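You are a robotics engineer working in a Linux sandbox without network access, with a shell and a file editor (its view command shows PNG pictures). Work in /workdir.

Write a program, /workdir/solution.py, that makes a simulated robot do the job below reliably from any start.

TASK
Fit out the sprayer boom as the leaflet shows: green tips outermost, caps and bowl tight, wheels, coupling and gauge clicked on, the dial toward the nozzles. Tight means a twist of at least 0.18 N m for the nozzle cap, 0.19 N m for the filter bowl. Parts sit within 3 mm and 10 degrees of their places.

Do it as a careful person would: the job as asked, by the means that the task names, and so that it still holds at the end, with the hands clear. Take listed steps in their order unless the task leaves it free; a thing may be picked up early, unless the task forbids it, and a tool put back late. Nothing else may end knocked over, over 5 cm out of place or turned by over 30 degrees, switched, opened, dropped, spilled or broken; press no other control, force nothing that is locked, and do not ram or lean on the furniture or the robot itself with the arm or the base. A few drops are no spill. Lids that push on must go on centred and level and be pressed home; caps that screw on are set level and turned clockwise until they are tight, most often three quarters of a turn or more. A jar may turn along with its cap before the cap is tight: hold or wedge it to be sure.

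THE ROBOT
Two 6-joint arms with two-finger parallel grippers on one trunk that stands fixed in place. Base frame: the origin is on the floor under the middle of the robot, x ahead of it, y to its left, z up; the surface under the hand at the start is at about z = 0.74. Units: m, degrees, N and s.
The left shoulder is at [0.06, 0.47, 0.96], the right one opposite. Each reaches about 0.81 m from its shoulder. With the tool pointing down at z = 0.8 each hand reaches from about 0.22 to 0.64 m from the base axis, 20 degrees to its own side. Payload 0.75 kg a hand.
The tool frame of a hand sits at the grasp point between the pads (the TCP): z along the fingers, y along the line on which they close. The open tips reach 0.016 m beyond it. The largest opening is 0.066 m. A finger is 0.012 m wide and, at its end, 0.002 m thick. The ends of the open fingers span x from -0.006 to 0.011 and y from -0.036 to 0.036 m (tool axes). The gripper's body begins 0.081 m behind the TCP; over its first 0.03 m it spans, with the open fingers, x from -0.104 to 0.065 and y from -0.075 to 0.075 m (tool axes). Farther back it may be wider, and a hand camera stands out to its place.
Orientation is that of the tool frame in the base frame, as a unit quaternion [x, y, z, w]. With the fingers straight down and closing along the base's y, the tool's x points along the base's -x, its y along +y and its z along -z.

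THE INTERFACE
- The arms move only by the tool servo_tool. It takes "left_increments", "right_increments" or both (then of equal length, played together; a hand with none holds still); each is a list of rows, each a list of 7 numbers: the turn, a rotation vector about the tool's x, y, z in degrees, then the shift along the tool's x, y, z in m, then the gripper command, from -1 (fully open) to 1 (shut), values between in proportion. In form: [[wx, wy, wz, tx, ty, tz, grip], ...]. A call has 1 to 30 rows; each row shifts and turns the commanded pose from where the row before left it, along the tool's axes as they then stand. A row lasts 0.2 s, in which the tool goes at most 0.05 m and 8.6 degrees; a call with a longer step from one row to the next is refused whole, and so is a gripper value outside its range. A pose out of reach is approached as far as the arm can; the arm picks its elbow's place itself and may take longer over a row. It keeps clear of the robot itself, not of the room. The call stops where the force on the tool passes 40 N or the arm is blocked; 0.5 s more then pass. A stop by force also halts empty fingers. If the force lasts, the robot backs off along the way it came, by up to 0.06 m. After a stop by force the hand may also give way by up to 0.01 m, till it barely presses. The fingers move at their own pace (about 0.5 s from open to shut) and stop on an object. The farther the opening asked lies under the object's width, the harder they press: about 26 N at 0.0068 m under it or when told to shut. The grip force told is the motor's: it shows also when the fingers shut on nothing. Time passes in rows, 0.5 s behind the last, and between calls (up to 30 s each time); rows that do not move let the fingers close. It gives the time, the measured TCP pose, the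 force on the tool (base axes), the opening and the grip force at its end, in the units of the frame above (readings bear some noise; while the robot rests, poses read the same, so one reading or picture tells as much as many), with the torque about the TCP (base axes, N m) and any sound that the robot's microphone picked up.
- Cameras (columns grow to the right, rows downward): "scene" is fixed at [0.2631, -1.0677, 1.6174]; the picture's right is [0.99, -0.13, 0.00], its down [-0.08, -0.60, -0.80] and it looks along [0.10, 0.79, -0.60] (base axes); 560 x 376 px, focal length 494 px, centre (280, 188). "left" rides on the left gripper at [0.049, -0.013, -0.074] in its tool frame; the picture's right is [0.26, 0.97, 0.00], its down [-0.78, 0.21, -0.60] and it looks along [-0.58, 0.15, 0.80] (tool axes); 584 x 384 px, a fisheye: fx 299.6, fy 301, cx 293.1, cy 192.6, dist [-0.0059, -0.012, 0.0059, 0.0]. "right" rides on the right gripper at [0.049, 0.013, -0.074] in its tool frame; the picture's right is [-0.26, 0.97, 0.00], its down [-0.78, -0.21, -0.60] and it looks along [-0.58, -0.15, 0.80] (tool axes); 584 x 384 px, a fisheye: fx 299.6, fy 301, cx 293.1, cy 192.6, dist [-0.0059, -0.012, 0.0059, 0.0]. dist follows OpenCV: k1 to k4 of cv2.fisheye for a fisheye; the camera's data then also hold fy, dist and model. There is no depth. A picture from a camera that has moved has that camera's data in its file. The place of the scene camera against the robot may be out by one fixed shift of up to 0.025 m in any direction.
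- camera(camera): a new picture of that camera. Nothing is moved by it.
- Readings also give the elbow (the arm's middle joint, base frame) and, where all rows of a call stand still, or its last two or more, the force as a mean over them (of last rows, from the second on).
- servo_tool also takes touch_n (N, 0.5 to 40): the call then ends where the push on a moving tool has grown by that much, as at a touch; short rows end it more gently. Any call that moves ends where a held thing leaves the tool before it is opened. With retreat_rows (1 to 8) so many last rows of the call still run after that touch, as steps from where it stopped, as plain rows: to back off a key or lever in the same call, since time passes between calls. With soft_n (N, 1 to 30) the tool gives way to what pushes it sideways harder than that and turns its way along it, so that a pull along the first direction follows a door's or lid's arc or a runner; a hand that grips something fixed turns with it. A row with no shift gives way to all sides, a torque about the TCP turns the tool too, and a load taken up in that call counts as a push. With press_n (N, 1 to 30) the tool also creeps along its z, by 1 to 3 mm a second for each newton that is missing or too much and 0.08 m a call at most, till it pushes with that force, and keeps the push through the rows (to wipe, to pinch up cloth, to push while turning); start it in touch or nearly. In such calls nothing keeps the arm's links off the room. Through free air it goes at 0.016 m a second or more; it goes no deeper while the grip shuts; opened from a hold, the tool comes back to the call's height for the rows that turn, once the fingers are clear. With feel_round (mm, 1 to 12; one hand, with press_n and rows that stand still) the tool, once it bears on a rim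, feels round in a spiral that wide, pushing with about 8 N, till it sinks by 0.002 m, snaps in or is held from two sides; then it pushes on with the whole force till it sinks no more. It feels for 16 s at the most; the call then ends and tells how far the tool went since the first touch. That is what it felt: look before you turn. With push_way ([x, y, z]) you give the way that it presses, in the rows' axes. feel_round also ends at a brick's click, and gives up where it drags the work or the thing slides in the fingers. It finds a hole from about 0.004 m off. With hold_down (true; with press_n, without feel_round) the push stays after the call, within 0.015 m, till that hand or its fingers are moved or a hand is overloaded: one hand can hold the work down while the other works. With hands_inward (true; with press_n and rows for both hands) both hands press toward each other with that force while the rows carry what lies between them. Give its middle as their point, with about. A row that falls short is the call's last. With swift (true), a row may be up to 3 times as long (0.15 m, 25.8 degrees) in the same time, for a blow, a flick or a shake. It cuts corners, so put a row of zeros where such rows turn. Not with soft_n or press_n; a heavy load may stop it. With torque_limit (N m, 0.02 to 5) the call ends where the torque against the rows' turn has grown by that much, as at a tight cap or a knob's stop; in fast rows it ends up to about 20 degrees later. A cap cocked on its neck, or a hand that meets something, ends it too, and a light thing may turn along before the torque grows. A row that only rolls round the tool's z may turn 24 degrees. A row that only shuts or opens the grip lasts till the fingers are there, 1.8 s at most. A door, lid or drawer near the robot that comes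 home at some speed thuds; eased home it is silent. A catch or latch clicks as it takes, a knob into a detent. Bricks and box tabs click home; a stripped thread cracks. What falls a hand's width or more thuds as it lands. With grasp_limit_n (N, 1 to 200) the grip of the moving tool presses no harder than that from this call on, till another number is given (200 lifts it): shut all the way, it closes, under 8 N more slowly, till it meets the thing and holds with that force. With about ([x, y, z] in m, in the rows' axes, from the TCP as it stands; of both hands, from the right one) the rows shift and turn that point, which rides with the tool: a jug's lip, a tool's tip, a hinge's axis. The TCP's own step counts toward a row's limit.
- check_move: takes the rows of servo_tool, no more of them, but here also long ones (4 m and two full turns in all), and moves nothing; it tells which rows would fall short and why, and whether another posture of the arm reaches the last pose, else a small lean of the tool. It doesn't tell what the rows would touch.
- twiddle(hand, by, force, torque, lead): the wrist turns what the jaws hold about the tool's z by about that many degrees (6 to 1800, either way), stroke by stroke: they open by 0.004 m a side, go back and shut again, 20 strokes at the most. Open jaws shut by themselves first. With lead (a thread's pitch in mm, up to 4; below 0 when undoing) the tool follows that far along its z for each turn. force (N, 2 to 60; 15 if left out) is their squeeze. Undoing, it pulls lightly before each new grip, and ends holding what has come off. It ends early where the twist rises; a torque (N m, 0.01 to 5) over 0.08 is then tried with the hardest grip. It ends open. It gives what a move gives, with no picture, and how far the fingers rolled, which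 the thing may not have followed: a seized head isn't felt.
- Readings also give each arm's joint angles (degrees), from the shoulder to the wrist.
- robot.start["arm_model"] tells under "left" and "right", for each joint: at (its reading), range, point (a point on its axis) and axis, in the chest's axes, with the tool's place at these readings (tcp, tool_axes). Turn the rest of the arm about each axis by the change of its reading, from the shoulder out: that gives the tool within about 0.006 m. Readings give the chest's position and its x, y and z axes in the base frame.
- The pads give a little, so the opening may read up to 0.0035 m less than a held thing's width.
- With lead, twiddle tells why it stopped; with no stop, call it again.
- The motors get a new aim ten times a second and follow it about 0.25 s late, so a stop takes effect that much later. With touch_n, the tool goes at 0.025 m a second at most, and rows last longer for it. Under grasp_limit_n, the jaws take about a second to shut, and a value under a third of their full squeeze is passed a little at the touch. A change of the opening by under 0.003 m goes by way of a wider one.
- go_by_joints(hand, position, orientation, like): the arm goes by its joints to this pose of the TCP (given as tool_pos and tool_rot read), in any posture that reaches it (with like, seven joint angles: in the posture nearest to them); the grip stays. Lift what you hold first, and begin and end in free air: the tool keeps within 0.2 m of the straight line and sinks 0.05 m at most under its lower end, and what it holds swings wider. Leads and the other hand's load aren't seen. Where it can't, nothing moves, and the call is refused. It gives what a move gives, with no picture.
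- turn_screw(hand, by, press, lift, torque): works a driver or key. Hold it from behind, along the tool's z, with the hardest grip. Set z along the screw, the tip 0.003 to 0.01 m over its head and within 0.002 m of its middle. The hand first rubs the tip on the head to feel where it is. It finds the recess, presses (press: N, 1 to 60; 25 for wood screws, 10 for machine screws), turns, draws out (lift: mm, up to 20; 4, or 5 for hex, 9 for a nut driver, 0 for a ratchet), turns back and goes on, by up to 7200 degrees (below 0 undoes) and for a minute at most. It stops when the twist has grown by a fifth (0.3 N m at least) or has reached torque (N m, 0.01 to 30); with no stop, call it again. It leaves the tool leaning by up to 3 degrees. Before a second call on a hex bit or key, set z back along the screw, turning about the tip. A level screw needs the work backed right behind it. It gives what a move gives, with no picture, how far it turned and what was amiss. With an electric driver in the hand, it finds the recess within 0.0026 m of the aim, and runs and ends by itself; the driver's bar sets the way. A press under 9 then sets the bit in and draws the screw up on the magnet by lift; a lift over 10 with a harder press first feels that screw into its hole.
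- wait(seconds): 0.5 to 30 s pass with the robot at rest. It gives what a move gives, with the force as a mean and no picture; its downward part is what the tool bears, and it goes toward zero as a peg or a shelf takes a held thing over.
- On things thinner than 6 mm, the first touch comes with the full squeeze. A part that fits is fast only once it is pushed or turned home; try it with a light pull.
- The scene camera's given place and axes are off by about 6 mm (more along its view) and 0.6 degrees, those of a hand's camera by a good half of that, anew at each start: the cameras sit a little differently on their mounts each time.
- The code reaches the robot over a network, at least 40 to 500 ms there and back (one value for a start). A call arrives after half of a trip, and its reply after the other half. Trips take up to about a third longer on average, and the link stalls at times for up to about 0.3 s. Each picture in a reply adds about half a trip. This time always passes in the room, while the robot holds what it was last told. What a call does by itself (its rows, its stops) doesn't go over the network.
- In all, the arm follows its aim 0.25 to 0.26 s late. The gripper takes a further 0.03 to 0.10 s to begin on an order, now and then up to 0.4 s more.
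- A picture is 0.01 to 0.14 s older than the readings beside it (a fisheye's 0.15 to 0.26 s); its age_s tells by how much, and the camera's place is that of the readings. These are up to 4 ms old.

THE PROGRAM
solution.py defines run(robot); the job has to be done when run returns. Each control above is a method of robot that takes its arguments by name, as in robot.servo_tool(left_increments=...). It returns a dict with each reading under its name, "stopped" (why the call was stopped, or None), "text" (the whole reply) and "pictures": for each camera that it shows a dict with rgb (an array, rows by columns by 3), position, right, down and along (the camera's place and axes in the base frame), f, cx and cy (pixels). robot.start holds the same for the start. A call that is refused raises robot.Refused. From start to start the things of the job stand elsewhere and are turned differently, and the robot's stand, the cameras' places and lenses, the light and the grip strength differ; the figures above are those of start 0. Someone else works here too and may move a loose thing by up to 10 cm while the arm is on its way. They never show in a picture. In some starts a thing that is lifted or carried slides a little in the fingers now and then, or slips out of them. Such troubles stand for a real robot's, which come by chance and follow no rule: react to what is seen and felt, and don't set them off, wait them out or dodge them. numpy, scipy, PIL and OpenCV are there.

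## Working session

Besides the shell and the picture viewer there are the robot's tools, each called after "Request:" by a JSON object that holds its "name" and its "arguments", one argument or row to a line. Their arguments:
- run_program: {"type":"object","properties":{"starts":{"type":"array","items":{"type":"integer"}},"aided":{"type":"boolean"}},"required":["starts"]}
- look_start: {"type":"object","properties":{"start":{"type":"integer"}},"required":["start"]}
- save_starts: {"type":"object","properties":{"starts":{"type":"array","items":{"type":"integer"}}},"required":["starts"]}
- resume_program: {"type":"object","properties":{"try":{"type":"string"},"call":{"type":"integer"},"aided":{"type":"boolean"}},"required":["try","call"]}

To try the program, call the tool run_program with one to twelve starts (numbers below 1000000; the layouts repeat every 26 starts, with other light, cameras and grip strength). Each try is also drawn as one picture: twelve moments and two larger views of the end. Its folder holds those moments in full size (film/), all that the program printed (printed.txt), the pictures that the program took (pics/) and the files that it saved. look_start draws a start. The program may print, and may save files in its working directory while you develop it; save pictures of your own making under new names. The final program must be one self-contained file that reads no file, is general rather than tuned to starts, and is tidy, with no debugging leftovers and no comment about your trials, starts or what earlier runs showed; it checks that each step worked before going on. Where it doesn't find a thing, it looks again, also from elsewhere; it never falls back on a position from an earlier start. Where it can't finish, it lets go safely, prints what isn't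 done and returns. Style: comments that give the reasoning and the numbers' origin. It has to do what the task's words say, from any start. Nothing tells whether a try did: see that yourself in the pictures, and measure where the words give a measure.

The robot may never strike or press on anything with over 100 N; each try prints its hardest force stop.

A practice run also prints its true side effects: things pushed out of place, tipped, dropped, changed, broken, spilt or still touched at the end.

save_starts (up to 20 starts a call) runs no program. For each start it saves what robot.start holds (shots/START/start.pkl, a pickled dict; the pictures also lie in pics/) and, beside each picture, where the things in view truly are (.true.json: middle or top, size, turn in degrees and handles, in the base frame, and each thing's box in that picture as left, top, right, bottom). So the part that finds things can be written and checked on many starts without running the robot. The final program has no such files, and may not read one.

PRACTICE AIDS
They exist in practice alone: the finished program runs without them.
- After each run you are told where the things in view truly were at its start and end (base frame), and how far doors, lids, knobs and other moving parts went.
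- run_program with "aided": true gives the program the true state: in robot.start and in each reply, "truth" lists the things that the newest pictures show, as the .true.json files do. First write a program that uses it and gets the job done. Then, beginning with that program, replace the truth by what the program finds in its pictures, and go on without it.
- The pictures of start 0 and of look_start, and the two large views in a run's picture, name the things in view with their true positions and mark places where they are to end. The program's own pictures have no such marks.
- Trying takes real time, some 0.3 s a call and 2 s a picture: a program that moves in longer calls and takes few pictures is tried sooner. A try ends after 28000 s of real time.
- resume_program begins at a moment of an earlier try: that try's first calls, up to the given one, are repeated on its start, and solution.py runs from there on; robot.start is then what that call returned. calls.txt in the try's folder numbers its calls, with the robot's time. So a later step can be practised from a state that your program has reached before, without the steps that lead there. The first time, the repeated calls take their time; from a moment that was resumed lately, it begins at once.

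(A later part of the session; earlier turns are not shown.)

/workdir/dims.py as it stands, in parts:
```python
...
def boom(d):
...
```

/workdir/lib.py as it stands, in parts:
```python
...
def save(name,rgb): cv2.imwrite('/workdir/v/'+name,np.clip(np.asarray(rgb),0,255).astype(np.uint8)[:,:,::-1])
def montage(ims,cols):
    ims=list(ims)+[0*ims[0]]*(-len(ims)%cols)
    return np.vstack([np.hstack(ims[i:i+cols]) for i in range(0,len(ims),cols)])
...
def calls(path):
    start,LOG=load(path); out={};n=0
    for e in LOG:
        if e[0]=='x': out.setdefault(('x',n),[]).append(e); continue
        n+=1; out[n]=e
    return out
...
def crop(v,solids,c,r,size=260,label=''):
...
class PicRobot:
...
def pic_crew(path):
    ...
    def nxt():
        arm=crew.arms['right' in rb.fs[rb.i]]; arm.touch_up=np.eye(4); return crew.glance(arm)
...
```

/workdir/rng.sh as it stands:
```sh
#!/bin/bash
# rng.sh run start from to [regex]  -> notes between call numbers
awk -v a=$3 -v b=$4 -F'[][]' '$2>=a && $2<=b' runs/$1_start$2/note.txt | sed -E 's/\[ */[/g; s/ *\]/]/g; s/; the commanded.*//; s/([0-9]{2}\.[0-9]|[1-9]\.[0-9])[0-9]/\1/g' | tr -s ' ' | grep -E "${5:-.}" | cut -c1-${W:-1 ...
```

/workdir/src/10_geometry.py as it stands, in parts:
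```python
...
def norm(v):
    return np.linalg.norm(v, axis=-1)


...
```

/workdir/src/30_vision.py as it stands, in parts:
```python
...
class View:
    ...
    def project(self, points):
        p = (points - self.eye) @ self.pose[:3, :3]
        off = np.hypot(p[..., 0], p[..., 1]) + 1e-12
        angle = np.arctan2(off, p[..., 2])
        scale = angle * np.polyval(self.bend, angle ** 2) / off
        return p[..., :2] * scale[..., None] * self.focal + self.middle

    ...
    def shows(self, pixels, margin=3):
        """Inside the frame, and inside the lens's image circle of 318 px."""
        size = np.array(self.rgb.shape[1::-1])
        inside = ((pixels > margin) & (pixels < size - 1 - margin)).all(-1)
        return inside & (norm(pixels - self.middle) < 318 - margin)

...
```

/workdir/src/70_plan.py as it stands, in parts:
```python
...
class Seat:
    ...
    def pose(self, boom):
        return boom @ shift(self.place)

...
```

Request:
{"name": "run_program", "arguments": {
  "starts": [157,161,168,174,160,169,172,173,194,187,200,186],
  "aided": true
}}

```text
start 157: the program ran to its end; ended at 2179 s after 997 calls; force stops 0; side effects: none; picture: runs/025_start157/film.png
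truly, at the start (base frame, m): nozzle strainer middle [0.332, 0.249, 0.754], turned -83.0 degrees; green spray tip middle [0.499, -0.071, 0.761], turned -109.0 degrees; nozzle strainer middle [0.618, 0.125, 0.754], turned 45.0 degrees; red spray tip middle [0.416, 0.136, 0.748], turned -121.0 degrees; nozzle strainer middle [0.489, 0.41, 0.754], turned -81.0 degrees; red spray tip middle [0.606, -0.025, 0.751], turned -60.0 degrees; nozzle strainer middle [0.336, -0.034, 0.754], turned 23.0 degrees; green spray tip middle [0.624, 0.046, 0.751], turned -176.0 degrees; filter screen middle [0.615, -0.236, 0.766], turned 88.0 degrees; nozzle cap middle [0.342, 0.296, 0.749], turned -172.0 degrees; nozzle cap middle [0.375, 0.151, 0.749], turned -84.0 degrees; nozzle cap middle [0.679, 0.144, 0.749], turned 91.0 degrees; nozzle cap middle [0.294, 0.145, 0.749], turned 133.0 degrees; filter bowl middle [0.366, -0.359, 0.77], turned 80.0 degrees; valve wheel middle [0.316, -0.11, 0.75], turned 111.0 degrees; valve wheel middle [0.622, -0.185, 0.75], turned 66.0 degrees
truly, at the end (base frame, m): red spray tip middle [0.435, -0.13, 0.823], turned -100.0 degrees; red spray tip middle [0.435, -0.03, 0.823], turned -152.0 degrees; green spray tip middle [0.435, -0.229, 0.823], turned -175.0 degrees; nozzle cap middle [0.435, -0.23, 0.813], turned 90.0 degrees; nozzle cap middle [0.435, 0.07, 0.813], turned -17.0 degrees; nozzle cap middle [0.435, -0.13, 0.813], turned -76.0 degrees; nozzle cap middle [0.435, -0.03, 0.813], turned -90.0 degrees; filter bowl middle [0.519, -0.038, 0.819], turned 175.0 degrees; valve wheel middle [0.478, 0.02, 0.809], turned 132.0 degrees; valve wheel middle [0.478, -0.18, 0.809], turned 38.0 degrees; pressure gauge middle [0.519, -0.112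, 0.829], turned -90.0 degrees; hose coupling middle [0.519, 0.085, 0.815], turned -158.0 degrees; gauge block middle [0.535, -0.44, 0.75], turned -90.0 degrees
Setback: the red tip is not in the hand as it should be.
The boom is fitted out.

start 161: the program ran to its end; ended at 2085 s after 998 calls; force stops 0; side effects: none; picture: runs/025_start161/film.png
truly, at the start (base frame, m): nozzle strainer middle [0.342, 0.354, 0.754], turned -33.0 degrees; green spray tip middle [0.282, 0.046, 0.751], turned 2.0 degrees; nozzle strainer middle [0.519, 0.465, 0.754], turned -172.0 degrees; red spray tip middle [0.317, 0.418, 0.751], turned -75.0 degrees; nozzle strainer middle [0.61, 0.186, 0.754], turned 44.0 degrees; red spray tip middle [0.632, 0.389, 0.751], turned 151.0 degrees; nozzle strainer middle [0.621, 0.018, 0.754], turned -168.0 degrees; green spray tip middle [0.498, 0.326, 0.748], turned 63.0 degrees; filter screen middle [0.375, -0.412, 0.766], turned -46.0 degrees; nozzle cap middle [0.331, 0.213, 0.749], turned -156.0 degrees; nozzle cap middle [0.357, 0.134, 0.749], turned 136.0 degrees; nozzle cap middle [0.607, 0.322, 0.749], turned -155.0 degrees; nozzle cap middle [0.327, 0.283, 0.749], turned -92.0 degrees; filter bowl middle [0.397, -0.267, 0.77], turned 176.0 degrees; valve wheel middle [0.311, -0.155, 0.75], turned -51.0 degrees; valve wheel middle [0.46, -0.28, 0.75], turned -60.0 degrees
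truly, at the end (base frame, m): red spray tip middle [0.435, -0.03, 0.823], turned 145.0 degrees; green spray tip middle [0.435, -0.129, 0.823], turned -13.0 degrees; nozzle cap middle [0.435, 0.17, 0.813], turned -58.0 degrees; nozzle cap middle [0.435, -0.13, 0.813], turned -5.0 degrees; nozzle cap middle [0.435, -0.03, 0.813], turned -99.0 degrees; filter bowl middle [0.519, 0.062, 0.819], turned -116.0 degrees; valve wheel middle [0.478, 0.12, 0.809], turned -108.0 degrees; valve wheel middle [0.478, -0.08, 0.809], turned -144.0 degrees; pressure gauge middle [0.519, -0.012, 0.829], turned -90.0 degrees; hose coupling middle [0.519, 0.185, 0.815], turned -56.0 degrees; tip block middle [0.45, 0.345, 0.747], turned -90.0 degrees; strainer block middle [0.535, 0.345, 0.748], turned -90.0 degrees; gauge block middle [0.535, -0.34, 0.75], turned -90.0 degrees
Setback: the cap is not where it was thought to be.
Setback: no cap is to be seen.
The boom is fitted out.

start 168: the program ran to its end; ended at 3174 s after 1287 calls; force stops 0; side effects: none; picture: runs/025_start168/film.png
truly, at the start (base frame, m): nozzle strainer middle [0.401, 0.369, 0.754], turned 145.0 degrees; green spray tip middle [0.584, 0.018, 0.748], turned -91.0 degrees; nozzle strainer middle [0.637, 0.02, 0.754], turned 3.0 degrees; red spray tip middle [0.601, 0.186, 0.751], turned 110.0 degrees; nozzle strainer middle [0.352, 0.06, 0.754], turned -157.0 degrees; red spray tip middle [0.487, -0.008, 0.761], turned -152.0 degrees; nozzle strainer middle [0.601, 0.111, 0.754], turned -169.0 degrees; green spray tip middle [0.393, 0.304, 0.751], turned -58.0 degrees; filter screen middle [0.629, -0.242, 0.766], turned -154.0 degrees; nozzle cap middle [0.373, 0.17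, 0.749], turned -167.0 degrees; nozzle cap middle [0.639, 0.39, 0.749], turned 178.0 degrees; nozzle cap middle [0.333, -0.027, 0.749], turned -172.0 degrees; nozzle cap middle [0.319, -0.128, 0.749], turned -112.0 degrees; filter bowl middle [0.58, -0.357, 0.77], turned -78.0 degrees; valve wheel middle [0.356, -0.227, 0.75], turned -38.0 degrees; valve wheel middle [0.323, -0.388, 0.75], turned 143.0 degrees
truly, at the end (base frame, m): green spray tip middle [0.435, -0.23, 0.823], turned 167.0 degrees; red spray tip middle [0.435, -0.13, 0.823], turned 126.0 degrees; red spray tip middle [0.435, -0.03, 0.823], turned 124.0 degrees; nozzle cap middle [0.435, -0.23, 0.813], turned 105.0 degrees; nozzle cap middle [0.435, -0.03, 0.813], turned -104.0 degrees; nozzle cap middle [0.435, -0.13, 0.813], turned 104.0 degrees; filter bowl middle [0.519, -0.038, 0.819], turned 39.0 degrees; valve wheel middle [0.478, 0.02, 0.809], turned -96.0 degrees; valve wheel middle [0.478, -0.18, 0.809], turned 107.0 degrees; pressure gauge middle [0.519, -0.112, 0.829], turned -89.0 degrees; hose coupling middle [0.519, 0.085, 0.815], turned 26.0 degrees; gauge block middle [0.535, -0.44, 0.75], turned -90.0 degrees
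Setback: the green tip is not in the hand as it should be.
Setback: the left hand has met something.
Setback: the green tip is not in the hand as it should be.
Setback: the gauge at -32 mm along the boom does not go on.
Setback: the gauge is not where it was thought to be.
Setback: the gauge is not where it was thought to be.
Setback: the right arm was stopped on its way.
The boom is fitted out.

start 174: the program ran to its end; ended at 1996 s after 969 calls; force stops 0; side effects: none; picture: runs/025_start174/film.png
truly, at the start (base frame, m): nozzle strainer middle [0.638, 0.204, 0.754], turned 4.0 degrees; green spray tip middle [0.277, -0.023, 0.751], turned -162.0 degrees; nozzle strainer middle [0.409, 0.314, 0.754], turned -49.0 degrees; red spray tip middle [0.486, 0.121, 0.748], turned 107.0 degrees; nozzle strainer middle [0.706, 0.246, 0.754], turned -157.0 degrees; red spray tip middle [0.622, 0.136, 0.751], turned 70.0 degrees; nozzle strainer middle [0.64, -0.029, 0.754], turned 75.0 degrees; green spray tip middle [0.586, -0.037, 0.751], turned 87.0 degrees; filter screen middle [0.584, -0.348, 0.766], turned 58.0 degrees; nozzle cap middle [0.285, 0.229, 0.749], turned 116.0 degrees; nozzle cap middle [0.308, 0.331, 0.749], turned 115.0 degrees; nozzle cap middle [0.31, -0.208, 0.749], turned -102.0 degrees; nozzle cap middle [0.488, 0.356, 0.749], turned 3.0 degrees; filter bowl middle [0.439, -0.561, 0.77], turned 149.0 degrees; valve wheel middle [0.346, -0.051, 0.75], turned -122.0 degrees; valve wheel middle [0.335, -0.332, 0.75], turned -36.0 degrees
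truly, at the end (base frame, m): red spray tip middle [0.435, -0.079, 0.823], turned 58.0 degrees; nozzle cap middle [0.435, -0.18, 0.813], turned -92.0 degrees; nozzle cap middle [0.435, -0.28, 0.813], turned -103.0 degrees; nozzle cap middle [0.435, -0.08, 0.813], turned 19.0 degrees; nozzle cap middle [0.435, 0.02, 0.813], turned 65.0 degrees; valve wheel middle [0.478, -0.03, 0.809], turned 180.0 degrees; pressure gauge middle [0.519, -0.162, 0.829], turned -90.0 degrees; hose coupling middle [0.519, 0.035, 0.815], turned -89.0 degrees; gauge block middle [0.535, -0.49, 0.75], turned -90.0 degrees
Setback: the red tip is not in the hand as it should be.
Setback: the red tip has slid too far in the fingers.
Setback: the green tip is not where it was thought to be.
The boom is fitted out.

start 160: the program ran to its end; ended at 2244 s after 980 calls; force stops 0; side effects: none; picture: runs/025_start160/film.png
truly, at the start (base frame, m): nozzle strainer middle [0.354, 0.093, 0.754], turned 105.0 degrees; green spray tip middle [0.388, 0.145, 0.751], turned -81.0 degrees; nozzle strainer middle [0.59, 0.162, 0.754], turned -17.0 degrees; red spray tip middle [0.469, -0.005, 0.761], turned 134.0 degrees; nozzle strainer middle [0.598, 0.208, 0.754], turned 113.0 degrees; red spray tip middle [0.549, 0.049, 0.761], turned -23.0 degrees; nozzle strainer middle [0.62, -0.03, 0.754], turned 106.0 degrees; green spray tip middle [0.63, 0.092, 0.751], turned 64.0 degrees; filter screen middle [0.294, -0.316, 0.766], turned 106.0 degrees; nozzle cap middle [0.282, 0.057, 0.749], turned 6.0 degrees; nozzle cap middle [0.423, 0.389, 0.749], turned -153.0 degrees; nozzle cap middle [0.369, 0.311, 0.749], turned 150.0 degrees; nozzle cap middle [0.303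, 0.126, 0.749], turned -69.0 degrees; filter bowl middle [0.315, -0.171, 0.77], turned -155.0 degrees; valve wheel middle [0.483, -0.346, 0.75], turned 129.0 degrees; valve wheel middle [0.378, -0.371, 0.75], turned 13.0 degrees
truly, at the end (base frame, m): green spray tip middle [0.435, 0.07, 0.823], turned -46.0 degrees; red spray tip middle [0.435, -0.13, 0.823], turned 34.0 degrees; red spray tip middle [0.435, -0.03, 0.823], turned -154.0 degrees; green spray tip middle [0.435, -0.23, 0.823], turned -71.0 degrees; nozzle cap middle [0.435, 0.07, 0.813], turned 117.0 degrees; nozzle cap middle [0.435, -0.23, 0.813], turned 45.0 degrees; nozzle cap middle [0.435, -0.13, 0.813], turned -63.0 degrees; nozzle cap middle [0.435, -0.03, 0.813], turned 88.0 degrees; filter bowl middle [0.519, -0.038, 0.819], turned -83.0 degrees; valve wheel middle [0.478, 0.02, 0.809], turned 84.0 degrees; valve wheel middle [0.478, -0.18, 0.809], turned -97.0 degrees; pressure gauge middle [0.519, -0.112, 0.829], turned -90.0 degrees; hose coupling middle [0.519, 0.085, 0.815], turned -32.0 degrees; gauge block middle [0.535, -0.44, 0.75], turned -90.0 degrees; tip block middle [0.45, 0.245, 0.747], turned -90.0 degrees
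Setback: the picture does not show how the green tip is held.
Setback: the picture does not show how the green tip is held.
The boom is fitted out.

start 169: the program ran to its end; ended at 1891 s after 850 calls; force stops 0; side effects: none; picture: runs/025_start169/film.png
truly, at the start (base frame, m): nozzle strainer middle [0.654, 0.452, 0.754], turned 138.0 degrees; green spray tip middle [0.289, 0.503, 0.751], turned -103.0 degrees; nozzle strainer middle [0.373, 0.431, 0.754], turned 145.0 degrees; red spray tip middle [0.372, 0.491, 0.751], turned 0.0 degrees; nozzle strainer middle [0.498, 0.273, 0.754], turned -31.0 degrees; red spray tip middle [0.473, -0.007, 0.761], turned 75.0 degrees; nozzle strainer middle [0.629, 0.142, 0.754], turned -152.0 degrees; green spray tip middle [0.386, 0.325, 0.751], turned -63.0 degrees; filter screen middle [0.334, -0.039, 0.766], turned -34.0 degrees; nozzle cap middle [0.332, 0.326, 0.749], turned 103.0 degrees; nozzle cap middle [0.331, 0.088, 0.749], turned 168.0 degrees; nozzle cap middle [0.313, 0.225, 0.749], turned 13.0 degrees; nozzle cap middle [0.619, 0.243, 0.749], turned 179.0 degrees; filter bowl middle [0.627, -0.218, 0.77], turned -106.0 degrees; valve wheel middle [0.448, -0.196, 0.75], turned 169.0 degrees; valve wheel middle [0.294, -0.152, 0.75], turned 55.0 degrees
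truly, at the end (base frame, m): green spray tip middle [0.435, -0.08, 0.823], turned -89.0 degrees; red spray tip middle [0.435, 0.021, 0.823], turned -177.0 degrees; nozzle cap middle [0.435, 0.22, 0.813], turned -48.0 degrees; nozzle cap middle [0.435, 0.02, 0.813], turned -115.0 degrees; nozzle cap middle [0.435, -0.08, 0.813], turned 77.0 degrees; filter bowl middle [0.519, 0.112, 0.819], turned -141.0 degrees; valve wheel middle [0.478, -0.03, 0.809], turned 144.0 degrees; valve wheel middle [0.478, 0.17, 0.809], turned 22.0 degrees; pressure gauge middle [0.519, 0.038, 0.829], turned -90.0 degrees; hose coupling middle [0.519, 0.235, 0.815], turned -47.0 degrees; tip block middle [0.45, 0.395, 0.747], turned -90.0 degrees; strainer block middle [0.535, 0.395, 0.748], turned -90.0 degrees
The boom is fitted out.

start 172: the program ran to its end; ended at 2669 s after 1147 calls; force stops 0; side effects: none; picture: runs/025_start172/film.png
truly, at the start (base frame, m): nozzle strainer middle [0.661, 0.155, 0.754], turned 93.0 degrees; green spray tip middle [0.6, 0.148, 0.751], turned -61.0 degrees; nozzle strainer middle [0.32, 0.135, 0.754], turned -90.0 degrees; red spray tip middle [0.472, -0.005, 0.761], turned -25.0 degrees; nozzle strainer middle [0.339, 0.215, 0.754], turned 178.0 degrees; red spray tip middle [0.538, 0.423, 0.751], turned 93.0 degrees; nozzle strainer middle [0.56, 0.08, 0.754], turned 21.0 degrees; green spray tip middle [0.39, 0.224, 0.751], turned -22.0 degrees; filter screen middle [0.337, -0.446, 0.766], turned 164.0 degrees; nozzle cap middle [0.489, 0.384, 0.749], turned -63.0 degrees; nozzle cap middle [0.371, 0.306, 0.749], turned -159.0 degrees; nozzle cap middle [0.319, 0.054, 0.749], turned -180.0 degrees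; nozzle cap middle [0.339, -0.157, 0.749], turned 66.0 degrees; filter bowl middle [0.444, -0.387, 0.77], turned -1.0 degrees; valve wheel middle [0.607, -0.056, 0.75], turned 109.0 degrees; valve wheel middle [0.616, -0.183, 0.75], turned -84.0 degrees
truly, at the end (base frame, m): green spray tip middle [0.435, -0.23, 0.823], turned -79.0 degrees; red spray tip middle [0.435, -0.03, 0.823], turned -66.0 degrees; red spray tip middle [0.436, -0.13, 0.823], turned 89.0 degrees; nozzle cap middle [0.435, -0.23, 0.813], turned 105.0 degrees; nozzle cap middle [0.435, -0.13, 0.813], turned 66.0 degrees; nozzle cap middle [0.435, 0.07, 0.813], turned -93.0 degrees; nozzle cap middle [0.435, -0.03, 0.813], turned 164.0 degrees; filter bowl middle [0.519, -0.038, 0.819], turned -24.0 degrees; valve wheel middle [0.478, -0.18, 0.809], turned 60.0 degrees; valve wheel middle [0.478, 0.02, 0.809], turned -97.0 degrees; pressure gauge middle [0.484, -0.106, 0.771], turned -69.0 degrees; hose coupling middle [0.519, 0.085, 0.815], turned 98.0 degrees; gauge block middle [0.535, -0.442, 0.75], turned -89.0 degrees; tip block middle [0.45, 0.245, 0.747], turned -90.0 degrees
Setback: the filter bowl is not where it was thought to be.
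Setback: the right arm was stopped on its way.
Setback: no gauge is to be seen.
Setback: no gauge is to be seen.
Not done: gauge at -32 mm along the boom.

start 173: the program ran to its end; ended at 1958 s after 822 calls; force stops 0; side effects: none; picture: runs/025_start173/film.png
truly, at the start (base frame, m): nozzle strainer middle [0.383, 0.434, 0.754], turned -110.0 degrees; green spray tip middle [0.285, 0.524, 0.751], turned -53.0 degrees; nozzle strainer middle [0.38, 0.571, 0.754], turned -12.0 degrees; red spray tip middle [0.31, 0.19, 0.751], turned 84.0 degrees; nozzle strainer middle [0.323, 0.395, 0.754], turned 87.0 degrees; red spray tip middle [0.404, 0.266, 0.761], turned -128.0 degrees; nozzle strainer middle [0.566, 0.264, 0.754], turned -3.0 degrees; green spray tip middle [0.308, 0.243, 0.751], turned 149.0 degrees; filter screen middle [0.311, -0.023, 0.766], turned 11.0 degrees; nozzle cap middle [0.327, 0.446, 0.749], turned -69.0 degrees; nozzle cap middle [0.382, 0.624, 0.749], turned -35.0 degrees; nozzle cap middle [0.625, 0.254, 0.749], turned 94.0 degrees; nozzle cap middle [0.606, 0.166, 0.749], turned -50.0 degrees; filter bowl middle [0.326, 0.108, 0.77], turned 38.0 degrees; valve wheel middle [0.599, -0.032, 0.75], turned 168.0 degrees; valve wheel middle [0.389, -0.202, 0.75], turned -151.0 degrees
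truly, at the end (base frame, m): green spray tip middle [0.435, -0.03, 0.823], turned 122.0 degrees; red spray tip middle [0.434, 0.17, 0.823], turned -124.0 degrees; red spray tip middle [0.435, 0.07, 0.823], turned -128.0 degrees; green spray tip middle [0.434, 0.27, 0.823], turned -63.0 degrees; nozzle cap middle [0.435, 0.17, 0.813], turned 45.0 degrees; nozzle cap middle [0.435, 0.27, 0.813], turned 92.0 degrees; nozzle cap middle [0.435, 0.07, 0.813], turned -135.0 degrees; nozzle cap middle [0.435, -0.03, 0.813], turned 128.0 degrees; filter bowl middle [0.519, 0.162, 0.819], turned 22.0 degrees; valve wheel middle [0.478, 0.02, 0.809], turned -156.0 degrees; valve wheel middle [0.478, 0.22, 0.809], turned -108.0 degrees; pressure gauge middle [0.519, 0.088, 0.829], turned -90.0 degrees; hose coupling middle [0.519, 0.285, 0.815], turned -44.0 degrees; tip block middle [0.45, 0.445, 0.747], turned -90.0 degrees; strainer block middle [0.535, 0.445, 0.748], turned -90.0 degrees
Setback: the cap is not where it was thought to be.
Setback: the coupling is not where it was thought to be.
The boom is fitted out.

start 194: the program ran to its end; ended at 2308 s after 1020 calls; force stops 0; side effects: none; picture: runs/025_start194/film.png
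truly, at the start (base frame, m): nozzle strainer middle [0.401, 0.369, 0.754], turned 145.0 degrees; green spray tip middle [0.584, 0.018, 0.748], turned -91.0 degrees; nozzle strainer middle [0.637, 0.02, 0.754], turned 3.0 degrees; red spray tip middle [0.601, 0.186, 0.751], turned 110.0 degrees; nozzle strainer middle [0.352, 0.06, 0.754], turned -157.0 degrees; nozzle strainer middle [0.601, 0.111, 0.754], turned -169.0 degrees; green spray tip middle [0.393, 0.304, 0.751], turned -58.0 degrees; filter screen middle [0.629, -0.242, 0.766], turned -154.0 degrees; nozzle cap middle [0.373, 0.17, 0.749], turned -167.0 degrees; nozzle cap middle [0.639, 0.39, 0.749], turned 178.0 degrees; nozzle cap middle [0.333, -0.027, 0.749], turned -172.0 degrees; nozzle cap middle [0.319, -0.128, 0.749], turned -112.0 degrees; filter bowl middle [0.58, -0.357, 0.77], turned -78.0 degrees; valve wheel middle [0.356, -0.227, 0.75], turned -38.0 degrees; valve wheel middle [0.323, -0.388, 0.75], turned 143.0 degrees; pressure gauge middle [0.628, -0.092, 0.778], turned 160.0 degrees
truly, at the end (base frame, m): green spray tip middle [0.435, -0.231, 0.823], turned 15.0 degrees; red spray tip middle [0.435, -0.13, 0.823], turned 108.0 degrees; red spray tip middle [0.436, -0.029, 0.823], turned 114.0 degrees; nozzle cap middle [0.435, 0.07, 0.813], turned 58.0 degrees; nozzle cap middle [0.435, -0.23, 0.813], turned 106.0 degrees; nozzle cap middle [0.435, -0.03, 0.813], turned -87.0 degrees; nozzle cap middle [0.435, -0.13, 0.813], turned -10.0 degrees; filter bowl middle [0.519, -0.038, 0.819], turned 42.0 degrees; valve wheel middle [0.478, 0.02, 0.809], turned -109.0 degrees; valve wheel middle [0.478, -0.18, 0.809], turned 96.0 degrees; pressure gauge middle [0.519, -0.112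, 0.829], turned -90.0 degrees; hose coupling middle [0.519, 0.085, 0.815], turned 3.0 degrees; gauge block middle [0.535, -0.44, 0.75], turned -90.0 degrees; tip block middle [0.45, 0.245, 0.747], turned -90.0 degrees
Setback: the cap is not where it was thought to be.
The boom is fitted out.

start 187: the program ran to its end; ended at 2251 s after 976 calls; force stops 0; side effects: none; picture: runs/025_start187/film.png
truly, at the start (base frame, m): nozzle strainer middle [0.342, 0.354, 0.754], turned -33.0 degrees; green spray tip middle [0.282, 0.046, 0.751], turned 2.0 degrees; nozzle strainer middle [0.519, 0.465, 0.754], turned -172.0 degrees; red spray tip middle [0.317, 0.418, 0.751], turned -75.0 degrees; nozzle strainer middle [0.61, 0.186, 0.754], turned 44.0 degrees; red spray tip middle [0.632, 0.389, 0.751], turned 151.0 degrees; nozzle strainer middle [0.621, 0.018, 0.754], turned -168.0 degrees; green spray tip middle [0.498, 0.326, 0.748], turned 63.0 degrees; filter screen middle [0.375, -0.412, 0.766], turned -46.0 degrees; nozzle cap middle [0.331, 0.213, 0.749], turned -156.0 degrees; nozzle cap middle [0.357, 0.134, 0.749], turned 136.0 degrees; nozzle cap middle [0.607, 0.322, 0.749], turned -155.0 degrees; nozzle cap middle [0.327, 0.283, 0.749], turned -92.0 degrees; filter bowl middle [0.397, -0.267, 0.77], turned 176.0 degrees; valve wheel middle [0.311, -0.155, 0.75], turned -51.0 degrees; valve wheel middle [0.46, -0.28, 0.75], turned -60.0 degrees
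truly, at the end (base frame, m): red spray tip middle [0.435, -0.029, 0.823], turned 131.0 degrees; green spray tip middle [0.435, -0.13, 0.823], turned -11.0 degrees; nozzle cap middle [0.435, -0.03, 0.813], turned -70.0 degrees; nozzle cap middle [0.435, -0.13, 0.813], turned -91.0 degrees; nozzle cap middle [0.435, 0.17, 0.813], turned -145.0 degrees; nozzle cap middle [0.435, 0.07, 0.813], turned -51.0 degrees; filter bowl middle [0.519, 0.062, 0.819], turned -124.0 degrees; valve wheel middle [0.478, 0.12, 0.809], turned -96.0 degrees; valve wheel middle [0.478, -0.08, 0.809], turned -143.0 degrees; pressure gauge middle [0.519, -0.012, 0.829], turned -91.0 degrees; hose coupling middle [0.519, 0.185, 0.815], turned -46.0 degrees; tip block middle [0.45, 0.345, 0.747], turned -90.0 degrees; strainer block middle [0.535, 0.345, 0.748], turned -90.0 degrees; gauge block middle [0.535, -0.34, 0.75], turned -90.0 degrees
The boom is fitted out.

start 200: the program ran to its end; ended at 1962 s after 894 calls; force stops 0; side effects: none; picture: runs/025_start200/film.png
truly, at the start (base frame, m): nozzle strainer middle [0.638, 0.204, 0.754], turned 4.0 degrees; green spray tip middle [0.277, -0.023, 0.751], turned -162.0 degrees; nozzle strainer middle [0.409, 0.314, 0.754], turned -49.0 degrees; red spray tip middle [0.486, 0.121, 0.748], turned 107.0 degrees; nozzle strainer middle [0.706, 0.246, 0.754], turned -157.0 degrees; red spray tip middle [0.622, 0.136, 0.751], turned 70.0 degrees; nozzle strainer middle [0.64, -0.029, 0.754], turned 75.0 degrees; green spray tip middle [0.586, -0.037, 0.751], turned 87.0 degrees; filter screen middle [0.584, -0.348, 0.766], turned 58.0 degrees; nozzle cap middle [0.285, 0.229, 0.749], turned 116.0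 degrees; nozzle cap middle [0.308, 0.331, 0.749], turned 115.0 degrees; nozzle cap middle [0.31, -0.208, 0.749], turned -102.0 degrees; nozzle cap middle [0.488, 0.356, 0.749], turned 3.0 degrees; filter bowl middle [0.439, -0.561, 0.77], turned 149.0 degrees; valve wheel middle [0.346, -0.051, 0.75], turned -122.0 degrees; valve wheel middle [0.335, -0.332, 0.75], turned -36.0 degrees
truly, at the end (base frame, m): red spray tip middle [0.435, -0.179, 0.823], turned 40.0 degrees; red spray tip middle [0.435, -0.08, 0.823], turned 62.0 degrees; green spray tip middle [0.435, -0.28, 0.823], turned -3.0 degrees; nozzle cap middle [0.435, -0.18, 0.813], turned -76.0 degrees; nozzle cap middle [0.435, -0.28, 0.813], turned -76.0 degrees; nozzle cap middle [0.435, -0.08, 0.813], turned 56.0 degrees; nozzle cap middle [0.435, 0.02, 0.813], turned 85.0 degrees; filter bowl middle [0.519, -0.088, 0.819], turned -128.0 degrees; valve wheel middle [0.478, -0.03, 0.809], turned -120.0 degrees; valve wheel middle [0.478, -0.23, 0.809], turned -73.0 degrees; pressure gauge middle [0.519, -0.162, 0.829], turned -91.0 degrees; hose coupling middle [0.519, 0.035, 0.815], turned -88.0 degrees; gauge block middle [0.535, -0.49, 0.75], turned -90.0 degrees
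Setback: the strainer is not where it was thought to be.
Setback: the strainer is not where it was thought to be.
The boom is fitted out.

start 186: the program ran to its end; ended at 2449 s after 998 calls; force stops 0; side effects: none; picture: runs/025_start186/film.png
truly, at the start (base frame, m): nozzle strainer middle [0.354, 0.093, 0.754], turned 105.0 degrees; green spray tip middle [0.388, 0.145, 0.751], turned -81.0 degrees; nozzle strainer middle [0.59, 0.162, 0.754], turned -17.0 degrees; red spray tip middle [0.469, -0.005, 0.761], turned 134.0 degrees; nozzle strainer middle [0.598, 0.208, 0.754], turned 113.0 degrees; red spray tip middle [0.549, 0.049, 0.761], turned -23.0 degrees; nozzle strainer middle [0.62, -0.03, 0.754], turned 106.0 degrees; green spray tip middle [0.63, 0.092, 0.751], turned 64.0 degrees; filter screen middle [0.294, -0.316, 0.766], turned 106.0 degrees; nozzle cap middle [0.282, 0.057, 0.749], turned 6.0 degrees; nozzle cap middle [0.423, 0.389, 0.749], turned -153.0 degrees; nozzle cap middle [0.369, 0.311, 0.749], turned 150.0 degrees; nozzle cap middle [0.303, 0.126, 0.749], turned -69.0 degrees; filter bowl middle [0.315, -0.171, 0.77], turned -155.0 degrees; valve wheel middle [0.483, -0.346, 0.75], turned 129.0 degrees; valve wheel middle [0.378, -0.371, 0.75], turned 13.0 degrees
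truly, at the end (base frame, m): red spray tip middle [0.435, -0.03, 0.823], turned 104.0 degrees; red spray tip middle [0.436, -0.13, 0.823], turned -146.0 degrees; green spray tip middle [0.435, -0.23, 0.823], turned 3.0 degrees; nozzle cap middle [0.435, -0.03, 0.813], turned -171.0 degrees; nozzle cap middle [0.435, 0.07, 0.813], turned 19.0 degrees; nozzle cap middle [0.435, -0.23, 0.813], turned -106.0 degrees; nozzle cap middle [0.435, -0.13, 0.813], turned -18.0 degrees; filter bowl middle [0.519, -0.038, 0.819], turned -99.0 degrees; valve wheel middle [0.478, 0.02, 0.809], turned 83.0 degrees; valve wheel middle [0.478, -0.18, 0.809], turned -16.0 degrees; pressure gauge middle [0.519, -0.112, 0.829], turned -88.0 degrees; hose coupling middle [0.519, 0.085, 0.815], turned 16.0 degrees; gauge block middle [0.535, -0.44, 0.75], turned -90.0 degrees; tip block middle [0.45, 0.245, 0.747], turned -90.0 degrees
Setback: the strainer at -150 mm along the boom does not go on.
Setback: the gauge is not where it was thought to be.
The boom is fitted out.
```

```bash
cd /workdir; n=$(grep -m1 "SEAT gauge" runs/025_start172/note.txt | sed -E 's/^\[([0-9]+).*/\1/'); W=190 ./rng.sh 025 172 $n $((n+22)) | grep -v "guess\|search\|boom"; echo; n=$(grep -m1 "SEAT gauge" runs/025_start168/note.txt | sed -E 's/^\[([0-9]+).*/\1/'); W=150 ./rng.sh 025 168 $n 1260 "pick|moved|held|TROUBLE|!|REVIEW"; grep -h "TROUBLE the .* arm was stopped" -B3 runs/01[5-8]*/note.txt runs/02[45]*/note.txt | grep "!" | cut -c1-140
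```

```text
[936] seated 0.65 0.85 604 [0.1 -0.02 0.92] [0.17 -0.49 0.23]
[936] seated 0.64 0.85 603 [0.12 -0.04 0.92] [-0.15 -0.51 59.9]
[936] seated 0.65 0.85 608 [0.09 -0.03 0.93] [0.18 -0.48 0.55]
[936] seated 0.65 0.85 604 [0.06 -0.04 0.97] [0.18 -0.49 0.23]
[936] pick gauge [0.6 -0.41 0.78] right direct 0.3 pitch 12 lean 12 open 58.0
[940] moved [-1. 0.87 0.16] [-0.15 0.02 -1.5] tilt 0 TRUE none
[941] settle [-0.12 -0.96 0.29] [1.5 0.3 2.9]
[942] settle [-0.22 -0.04 -0.99] [0.9 -0.4 1.9]
[943] shut 48.8 29.9 pinch [0.32 0.04 -3.0]
[945] slid? 0.59 0.59 0.98
[945] held 0.59 w 48.8 pinch [0.73 -0.33 -4.0] dfoot [0.11 -0.26 -0.97] drot [-0.14 -0.32 -0.13] TRUE none
[946] ! stopped in row 13 (right hand): the held thing left the tool
[946] TROUBLE the right arm was stopped on its way
[951] seated 0.1 -0.66 -815 [-0.23 -0.17 17.3] [0.13 0.68 82.6]
[951] seated 0.06 -0.71 -805 [0.07 0.09 19.2] [0.38 0.14 69.7]
[951] seated 0.11 -0.65 -794 [-0.34 -0.54 16.6] [0.22 1.3 80.4]
[951] seated 0.1 -0.64 -759 [-0.71 -0.42 17.6] [0.32 1.4 82.3]
[953] seated 0.16 -0.49 -697 [-1.0 0.15 12.5] [0.1 4.1 -8.8]
[953] seated 0.18 -0.48 -644 [0.51 0.35 16.1] [-3.0 4.5 -3.3]
[953] seated 0.18 -0.5 -656 [0.46 0.18 18.8] [0.49 0.29 8.8]
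[953] seated 0.13 -0.51 -667 [5.4 3.1 15.9] [0.12 -4.0 7.4]
[953] seated 0.11 -0.51 -658 [0.26 0.15 19.1] [0.44 0.42 8.2]
[953] seated 0.25 -0.59 -733 [0.19 -1.8 10.7] [-15.5 -0.41 9.1]
[953] seated 0.13 -0.52 -729 [-0.41 0.25 12.7] [-0.09 1.8 -13.3]
[953] seated 0.17 -0.48 -694 [2.6 1.9 12.8] [-3.1 2.4 -5.1]

[917] REVIEW valve wheel at -100 mm along the boom 1 (array([-0.05, 0.08, 0.86]), 0) home True fast False True TRUE [-1. 1.8 1.3] z[58. 79.] tilt 0 ya
[917] pick gauge [0.63 -0.09 0.77] right relay 0 4.8 pitch 36 lean 36 open 58.0
[921] moved [-1.3 0.09 1.3] [-0.2 0.26 -0.85] tilt 0 TRUE [-1.5 0.9 2.6] z[0. 76.] tilt 0 yaw 160
[927] held 0.67 w 48.8 pinch [-1.4 -0.27 -8.6] dfoot [-2.6 0.6 -2.3] drot [-1.2 -1.3 -1.6] TRUE [-2. 0.9 2.3] z[27. 103.] tilt 0 yaw 160
[929] held 0.64 w 48.5 pinch [-0.33 -0.22 -7.2] dfoot [0.97 -3.8 1.3] drot [3.3 -0.09 -2.5] TRUE [-1.2 1.2 -0.9] z[10. 91.] tilt 6 yaw -136
[935] pick gauge [0.32 -0.01 0.78] right direct 0.3 pitch 12 lean 12 open 58.0
[940] moved [2.4 0.26 -0.39] [0.31 0.31 -1.6] tilt 0 TRUE none
[946] held 0.58 w 48.8 pinch [3.2 -0.19 -3.7] dfoot [1.8 -0.89 -0.94] drot [0.51 0.15 -0.06] TRUE [-2. 2. 0.6] z[22. 98.] tilt 0 yaw -137
[948] held 0.6 w 47.9 pinch [3.9 0.06 -0.85] dfoot [2.3 -0.19 2.5] drot [0.55 1.9 0.26] TRUE none
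[955] held 0.56 w 47.9 pinch [3.7 0.06 -1.1] dfoot [6.4 -2.3 -2.5] drot [2.6 7.6 -0.15] TRUE [-1.9 0.8 1.1] z[72. 157.] tilt 11 yaw -89
[957] held 0.53 w 47.9 pinch [3.7 0.02 -1.1] dfoot [-0.01 1.8 0.09] drot [-1.8 -0.04 0.76] TRUE [-1. 0.3 1.] z[76. 157.] tilt 6 yaw -90
[965] held 0.61 w 47.9 pinch [3.5 -0. -1.8] dfoot [5.8 0.67 -3.5] drot [-0.59 7.1 0.54] TRUE [-1.6 -0.4 0.4] z[70. 157.] tilt 13 yaw -89
[967] held 0.57 w 47.9 pinch [3.4 -0.01 -1.4] dfoot [0.38 0.66 0.13] drot [-0.71 0.58 0.23] TRUE [-1.7 -0.4 1.1] z[74. 158.] tilt 11 yaw -90
[974] held 0.57 w 47.5 pinch [3.4 -0. -1.8] dfoot [3.5 -2.6 -2.6] drot [2.4 4.6 -1.5] TRUE [-1.5 0.2 1.8] z[71. 158.] tilt 13 yaw -89
[976] held 0.58 w 47.5 pinch [3.4 -0.07 -1.8] dfoot [-0.06 1.9 0.09] drot [-1.7 -0.14 1.3] TRUE [-2.4 -0.5 1.7] z[75. 159.] tilt 10 yaw -90
[984] held 0.58 w 47.5 pinch [3.4 -0.07 -2.2] dfoot [2.0 -1.5 -1.8] drot [1.2 2.7 -1.0] TRUE [-2.3 -0.6 1.9] z[75. 160.] tilt 13 yaw -89
[984] TROUBLE the gauge at -32 mm along the boom does not go on
[986] held 0.57 w 47.5 pinch [3.5 -0.11 -2.5] dfoot [-0.19 2.2 -0.03] drot [-1.9 -0.5 1.4] TRUE [-3.4 -1.5 0.7] z[18. 103.] tilt 11 yaw -116
[997] REVIEW gauge at -32 mm along the boom 2 none home False fast False False TRUE none
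[997] pick gauge [0.35 -0.1 0.78] right direct 0.3 pitch 12 lean 12 open 58.0
[1001] moved [-37.4 12.9 6.7] [19.2 85.2 21.3] tilt 87 TRUE [-1.8 -1.2 2.3] z[0. 22.] tilt 90 yaw -77
[1001] pick gauge [0.35 -0.08 0.75] right relay 90 5.8 pitch 90 lean 3 open 58.0
[1005] moved [0. 0. 0.] [0. 0. 0.] tilt 87 TRUE none
[1005] TROUBLE the gauge is not where it was thought to be
[1026] pick gauge [0.33 0.01 0.75] right relay 90 5.9 pitch 90 lean 3 open 58.0
[1030] moved [0. 0. 0.] [0. 0. 0.] tilt 90 TRUE none
[1030] TROUBLE the gauge is not where it was thought to be
[1064] pick gauge [0.33 0.01 0.75] right relay 90 8.5 pitch 118 lean 27 open 58.0
[1070] moved [1.8 1.3 -0.43] [1.3 -1.6 -0.38] tilt 90 TRUE none
[1076] held 0.48 w 48.8 pinch [0.8 -0.19 -4.5] dfoot [0.22 -0.94 -1.4] drot [-0.04 0.27 -0.05] TRUE none
[1079] held 0.4 w 48.8 pinch [1.0 -0.16 -4.5] dfoot [0.1 0.27 -0.26] drot [0. 0.31 0.29] TRUE none
[1085] pick gauge [0.32 -0.08 0.75] right direct 4.1 pitch 48 lean 42 open 58.0
[1090] moved [-0.67 -0.59 -0.1] [-0.09 0.62 0.8] tilt 90 TRUE none
[1097] held 0.59 w 48.8 pinch [-0.68 -0.12 -5.5] dfoot [-0.5 -0.64 -1.8] drot [0.11 -0.82 -0.27] TRUE none
[1098] ! heard: thud, thud | stopped in row 10 (right hand): the held thing left the tool
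[1098] TROUBLE the right arm was stopped on its way
[1105] REVIEW gauge at -32 mm along the boom 2 none home False fast False False TRUE none
[1111] pick gauge [0.37 -0.07 0.75] right relay 0 7.3 pitch 55 lean 36 open 58.0
[1116] moved [8.6 4.6 1.4] [-0.45 -0.44 10.4] tilt 92 TRUE none
[1124] held 0.56 w 47.9 pinch [-0.07 -0.33 -4.3] dfoot [1.1 0.11 -2.5] drot [-0.22 1.4 0.92] TRUE none
[1127] held 0.52 w 47.9 pinch [0.22 -0.18 -4.9] dfoot [-0.75 1.6 0.87] drot [-2.2 -1.9 0.39] TRUE none
[1133] pick gauge [0.35 -0.1 0.78] right direct 0.3 pitch 12 lean 12 open 58.0
[1138] moved [-23.5 4.6 11.1] [59.9 67.6 7.8] tilt 90 TRUE none
[1138] pick gauge [0.36 -0.11 0.75] right relay 90 9.0 pitch 118 lean 28 open 58.0
[1143] moved [23.0 13.1 -1.2] [0.74 -9.9 -29.1] tilt 85 TRUE none
[1143] pick gauge [0.37 -0.11 0.75] right relay 90 8.0 pitch 104 lean 22 open 58.0
[1147] moved [3.2 1.8 -0.47] [-0.84 1.3 -5.6] tilt 84 TRUE none
[1154] held 0.48 w 49.2 pinch [0.37 -0.7 -4.7] dfoot [-0.96 2.7 -3.6] drot [-3.6 2.6 4.6] TRUE none
[1157] held 0.45 w 48.8 pinch [0.35 -0.49 -4.2] dfoot [0.01 -3.8 0.25] drot [-0.03 0.3 -4.5] TRUE none
[1163] pick gauge [0.32 -0.08 0.75] right relay 90 7.3 pitch 90 lean 0 open 58.0
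[1167] moved [-4.0 -3.4 -3.4] [1.8 1.2 -4.6] tilt 88 TRUE none
[1173] held 0.6 w 48.8 pinch [-2.2 -0.24 -4.7] dfoot [-1.1 0.72 -2.2] drot [-0.71 0.31 0.07] TRUE none
[1175] held 0.61 w 48.8 pinch [-2.2 -0.29 -4.7] dfoot [-0.05 -0.06 -0.3] drot [-0.12 0.31 -0.01] TRUE none
[1180] pick gauge [0.35 -0.16 0.75] left relay 0 5.6 pitch 48 lean 42 open 58.0
[1187] moved [2.7 -2.1 -0.65] [-1.0 0.71 -0.24] tilt 90 TRUE none
[1196] held 0.51 w 48.8 pinch [-0.68 -0.11 -4.1] dfoot [-0.99 -0.29 -0.79] drot [-0.14 -0.43 0.2] TRUE none
[1199] held 0.56 w 48.8 pinch [-0.33 -0.01 -5.0] dfoot [0.85 0.14 -0.37] drot [-0.57 0.82 0.45] TRUE none
[1205] pick gauge [0.35 -0.14 0.78] right direct 0.3 pitch 12 lean 12 open 58.0
[1211] moved [2.1 -0.26 -1.1] [-0.19 0.09 0.2] tilt 0 TRUE none
[1219] held 0.58 w 48.8 pinch [-1.1 -0.17 -4.8] dfoot [-0.93 -0.83 -0.32] drot [-0.27 -0.37 -0.28] TRUE [-1.1 0.9 -0.2] z[22. 99.] tilt 1 yaw 1
[1221] held 0.56 w 48.8 pinch [-1.1 -0.21 -4.6] dfoot [0.46 -0.13 0.15] drot [0.12 0.42 0.03] TRUE none
[1228] ! heard: snap
[1236] REVIEW gauge at -32 mm along the boom 1 (array([-0.12, 0.1 , -0.35]), 1) home True fast False True TRUE [-1.3 2. 0.8] z[51. 127.] tilt 0 yaw -8
[1236] pick coupling [0.45 -0.37 0.76] right relay 0 2.1 pitch 0 lean 0 open 34.6
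[1240] moved [0.21 -0.3 0.21] [0.18 -0.83 0.] tilt 1 TRUE none
[1246] held 0.42 w 26.1 pinch [0.83 -0.22 -6.3] dfoot [-0.09 -0.84 -1.0] drot [0.63 -1.7 -0.] TRUE none
[1248] held 0.44 w 26.1 pinch [0.71 -0.33 -6.3] dfoot [-0.15 -0.27 -0.] drot [0.63 -0.12 0.02] TRUE none
[1254] pick coupling [0.32 -0.01 0.76] left direct 0.4 pitch 12 lean 12 open 34.6
[1260] moved [2.4 -0.1 -0.28] [0.11 -0.05 0.] tilt 0 TRUE none
[58]    ! stopped in row 6 (right hand): the held thing left the tool; the commanded pose is now the measured one
[368]    ! stopped in row 15 (left hand): the held thing left the tool; the commanded pose is now the measured one
[1098]    ! heard: thud, thud | stopped in row 10 (right hand): the held thing left the tool; the commanded pose is now the measured one
[946]    ! stopped in row 13 (right hand): the held thing left the tool; the commanded pose is now the measured one
```

```bash
cd /workdir && export OMP_NUM_THREADS=1 && cat > f16.py <<'E'
from lib import *
path='runs/025_start172'; rb,crew,gl,nxt=pic_crew(path); C=calls(path); ns=[n for n in C if isinstance(n,int) and C[n][0]=='camera']
c=np.array([.484,-.106,.771]); ims=[]
for i,n in enumerate(ns):
    if n>946:
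        T=[t for t in C[n][2].get('truth',[]) if t['name']=='pressure gauge']
        if T and len(ims)<1: print(T[0])
        rb.i=i; g=nxt(); v=g.view
        if v.shows(v.project(c),20) and norm(c-v.eye)<.33 and len(ims)<12: ims.append(crop(v,[],c,.16,260,str(n)))
save('a.png',montage(ims,6)); print(crew.boom.pose[:3,3])
E
python3 f16.py
```

```text
[ 0.47 -0.08  0.74]
```

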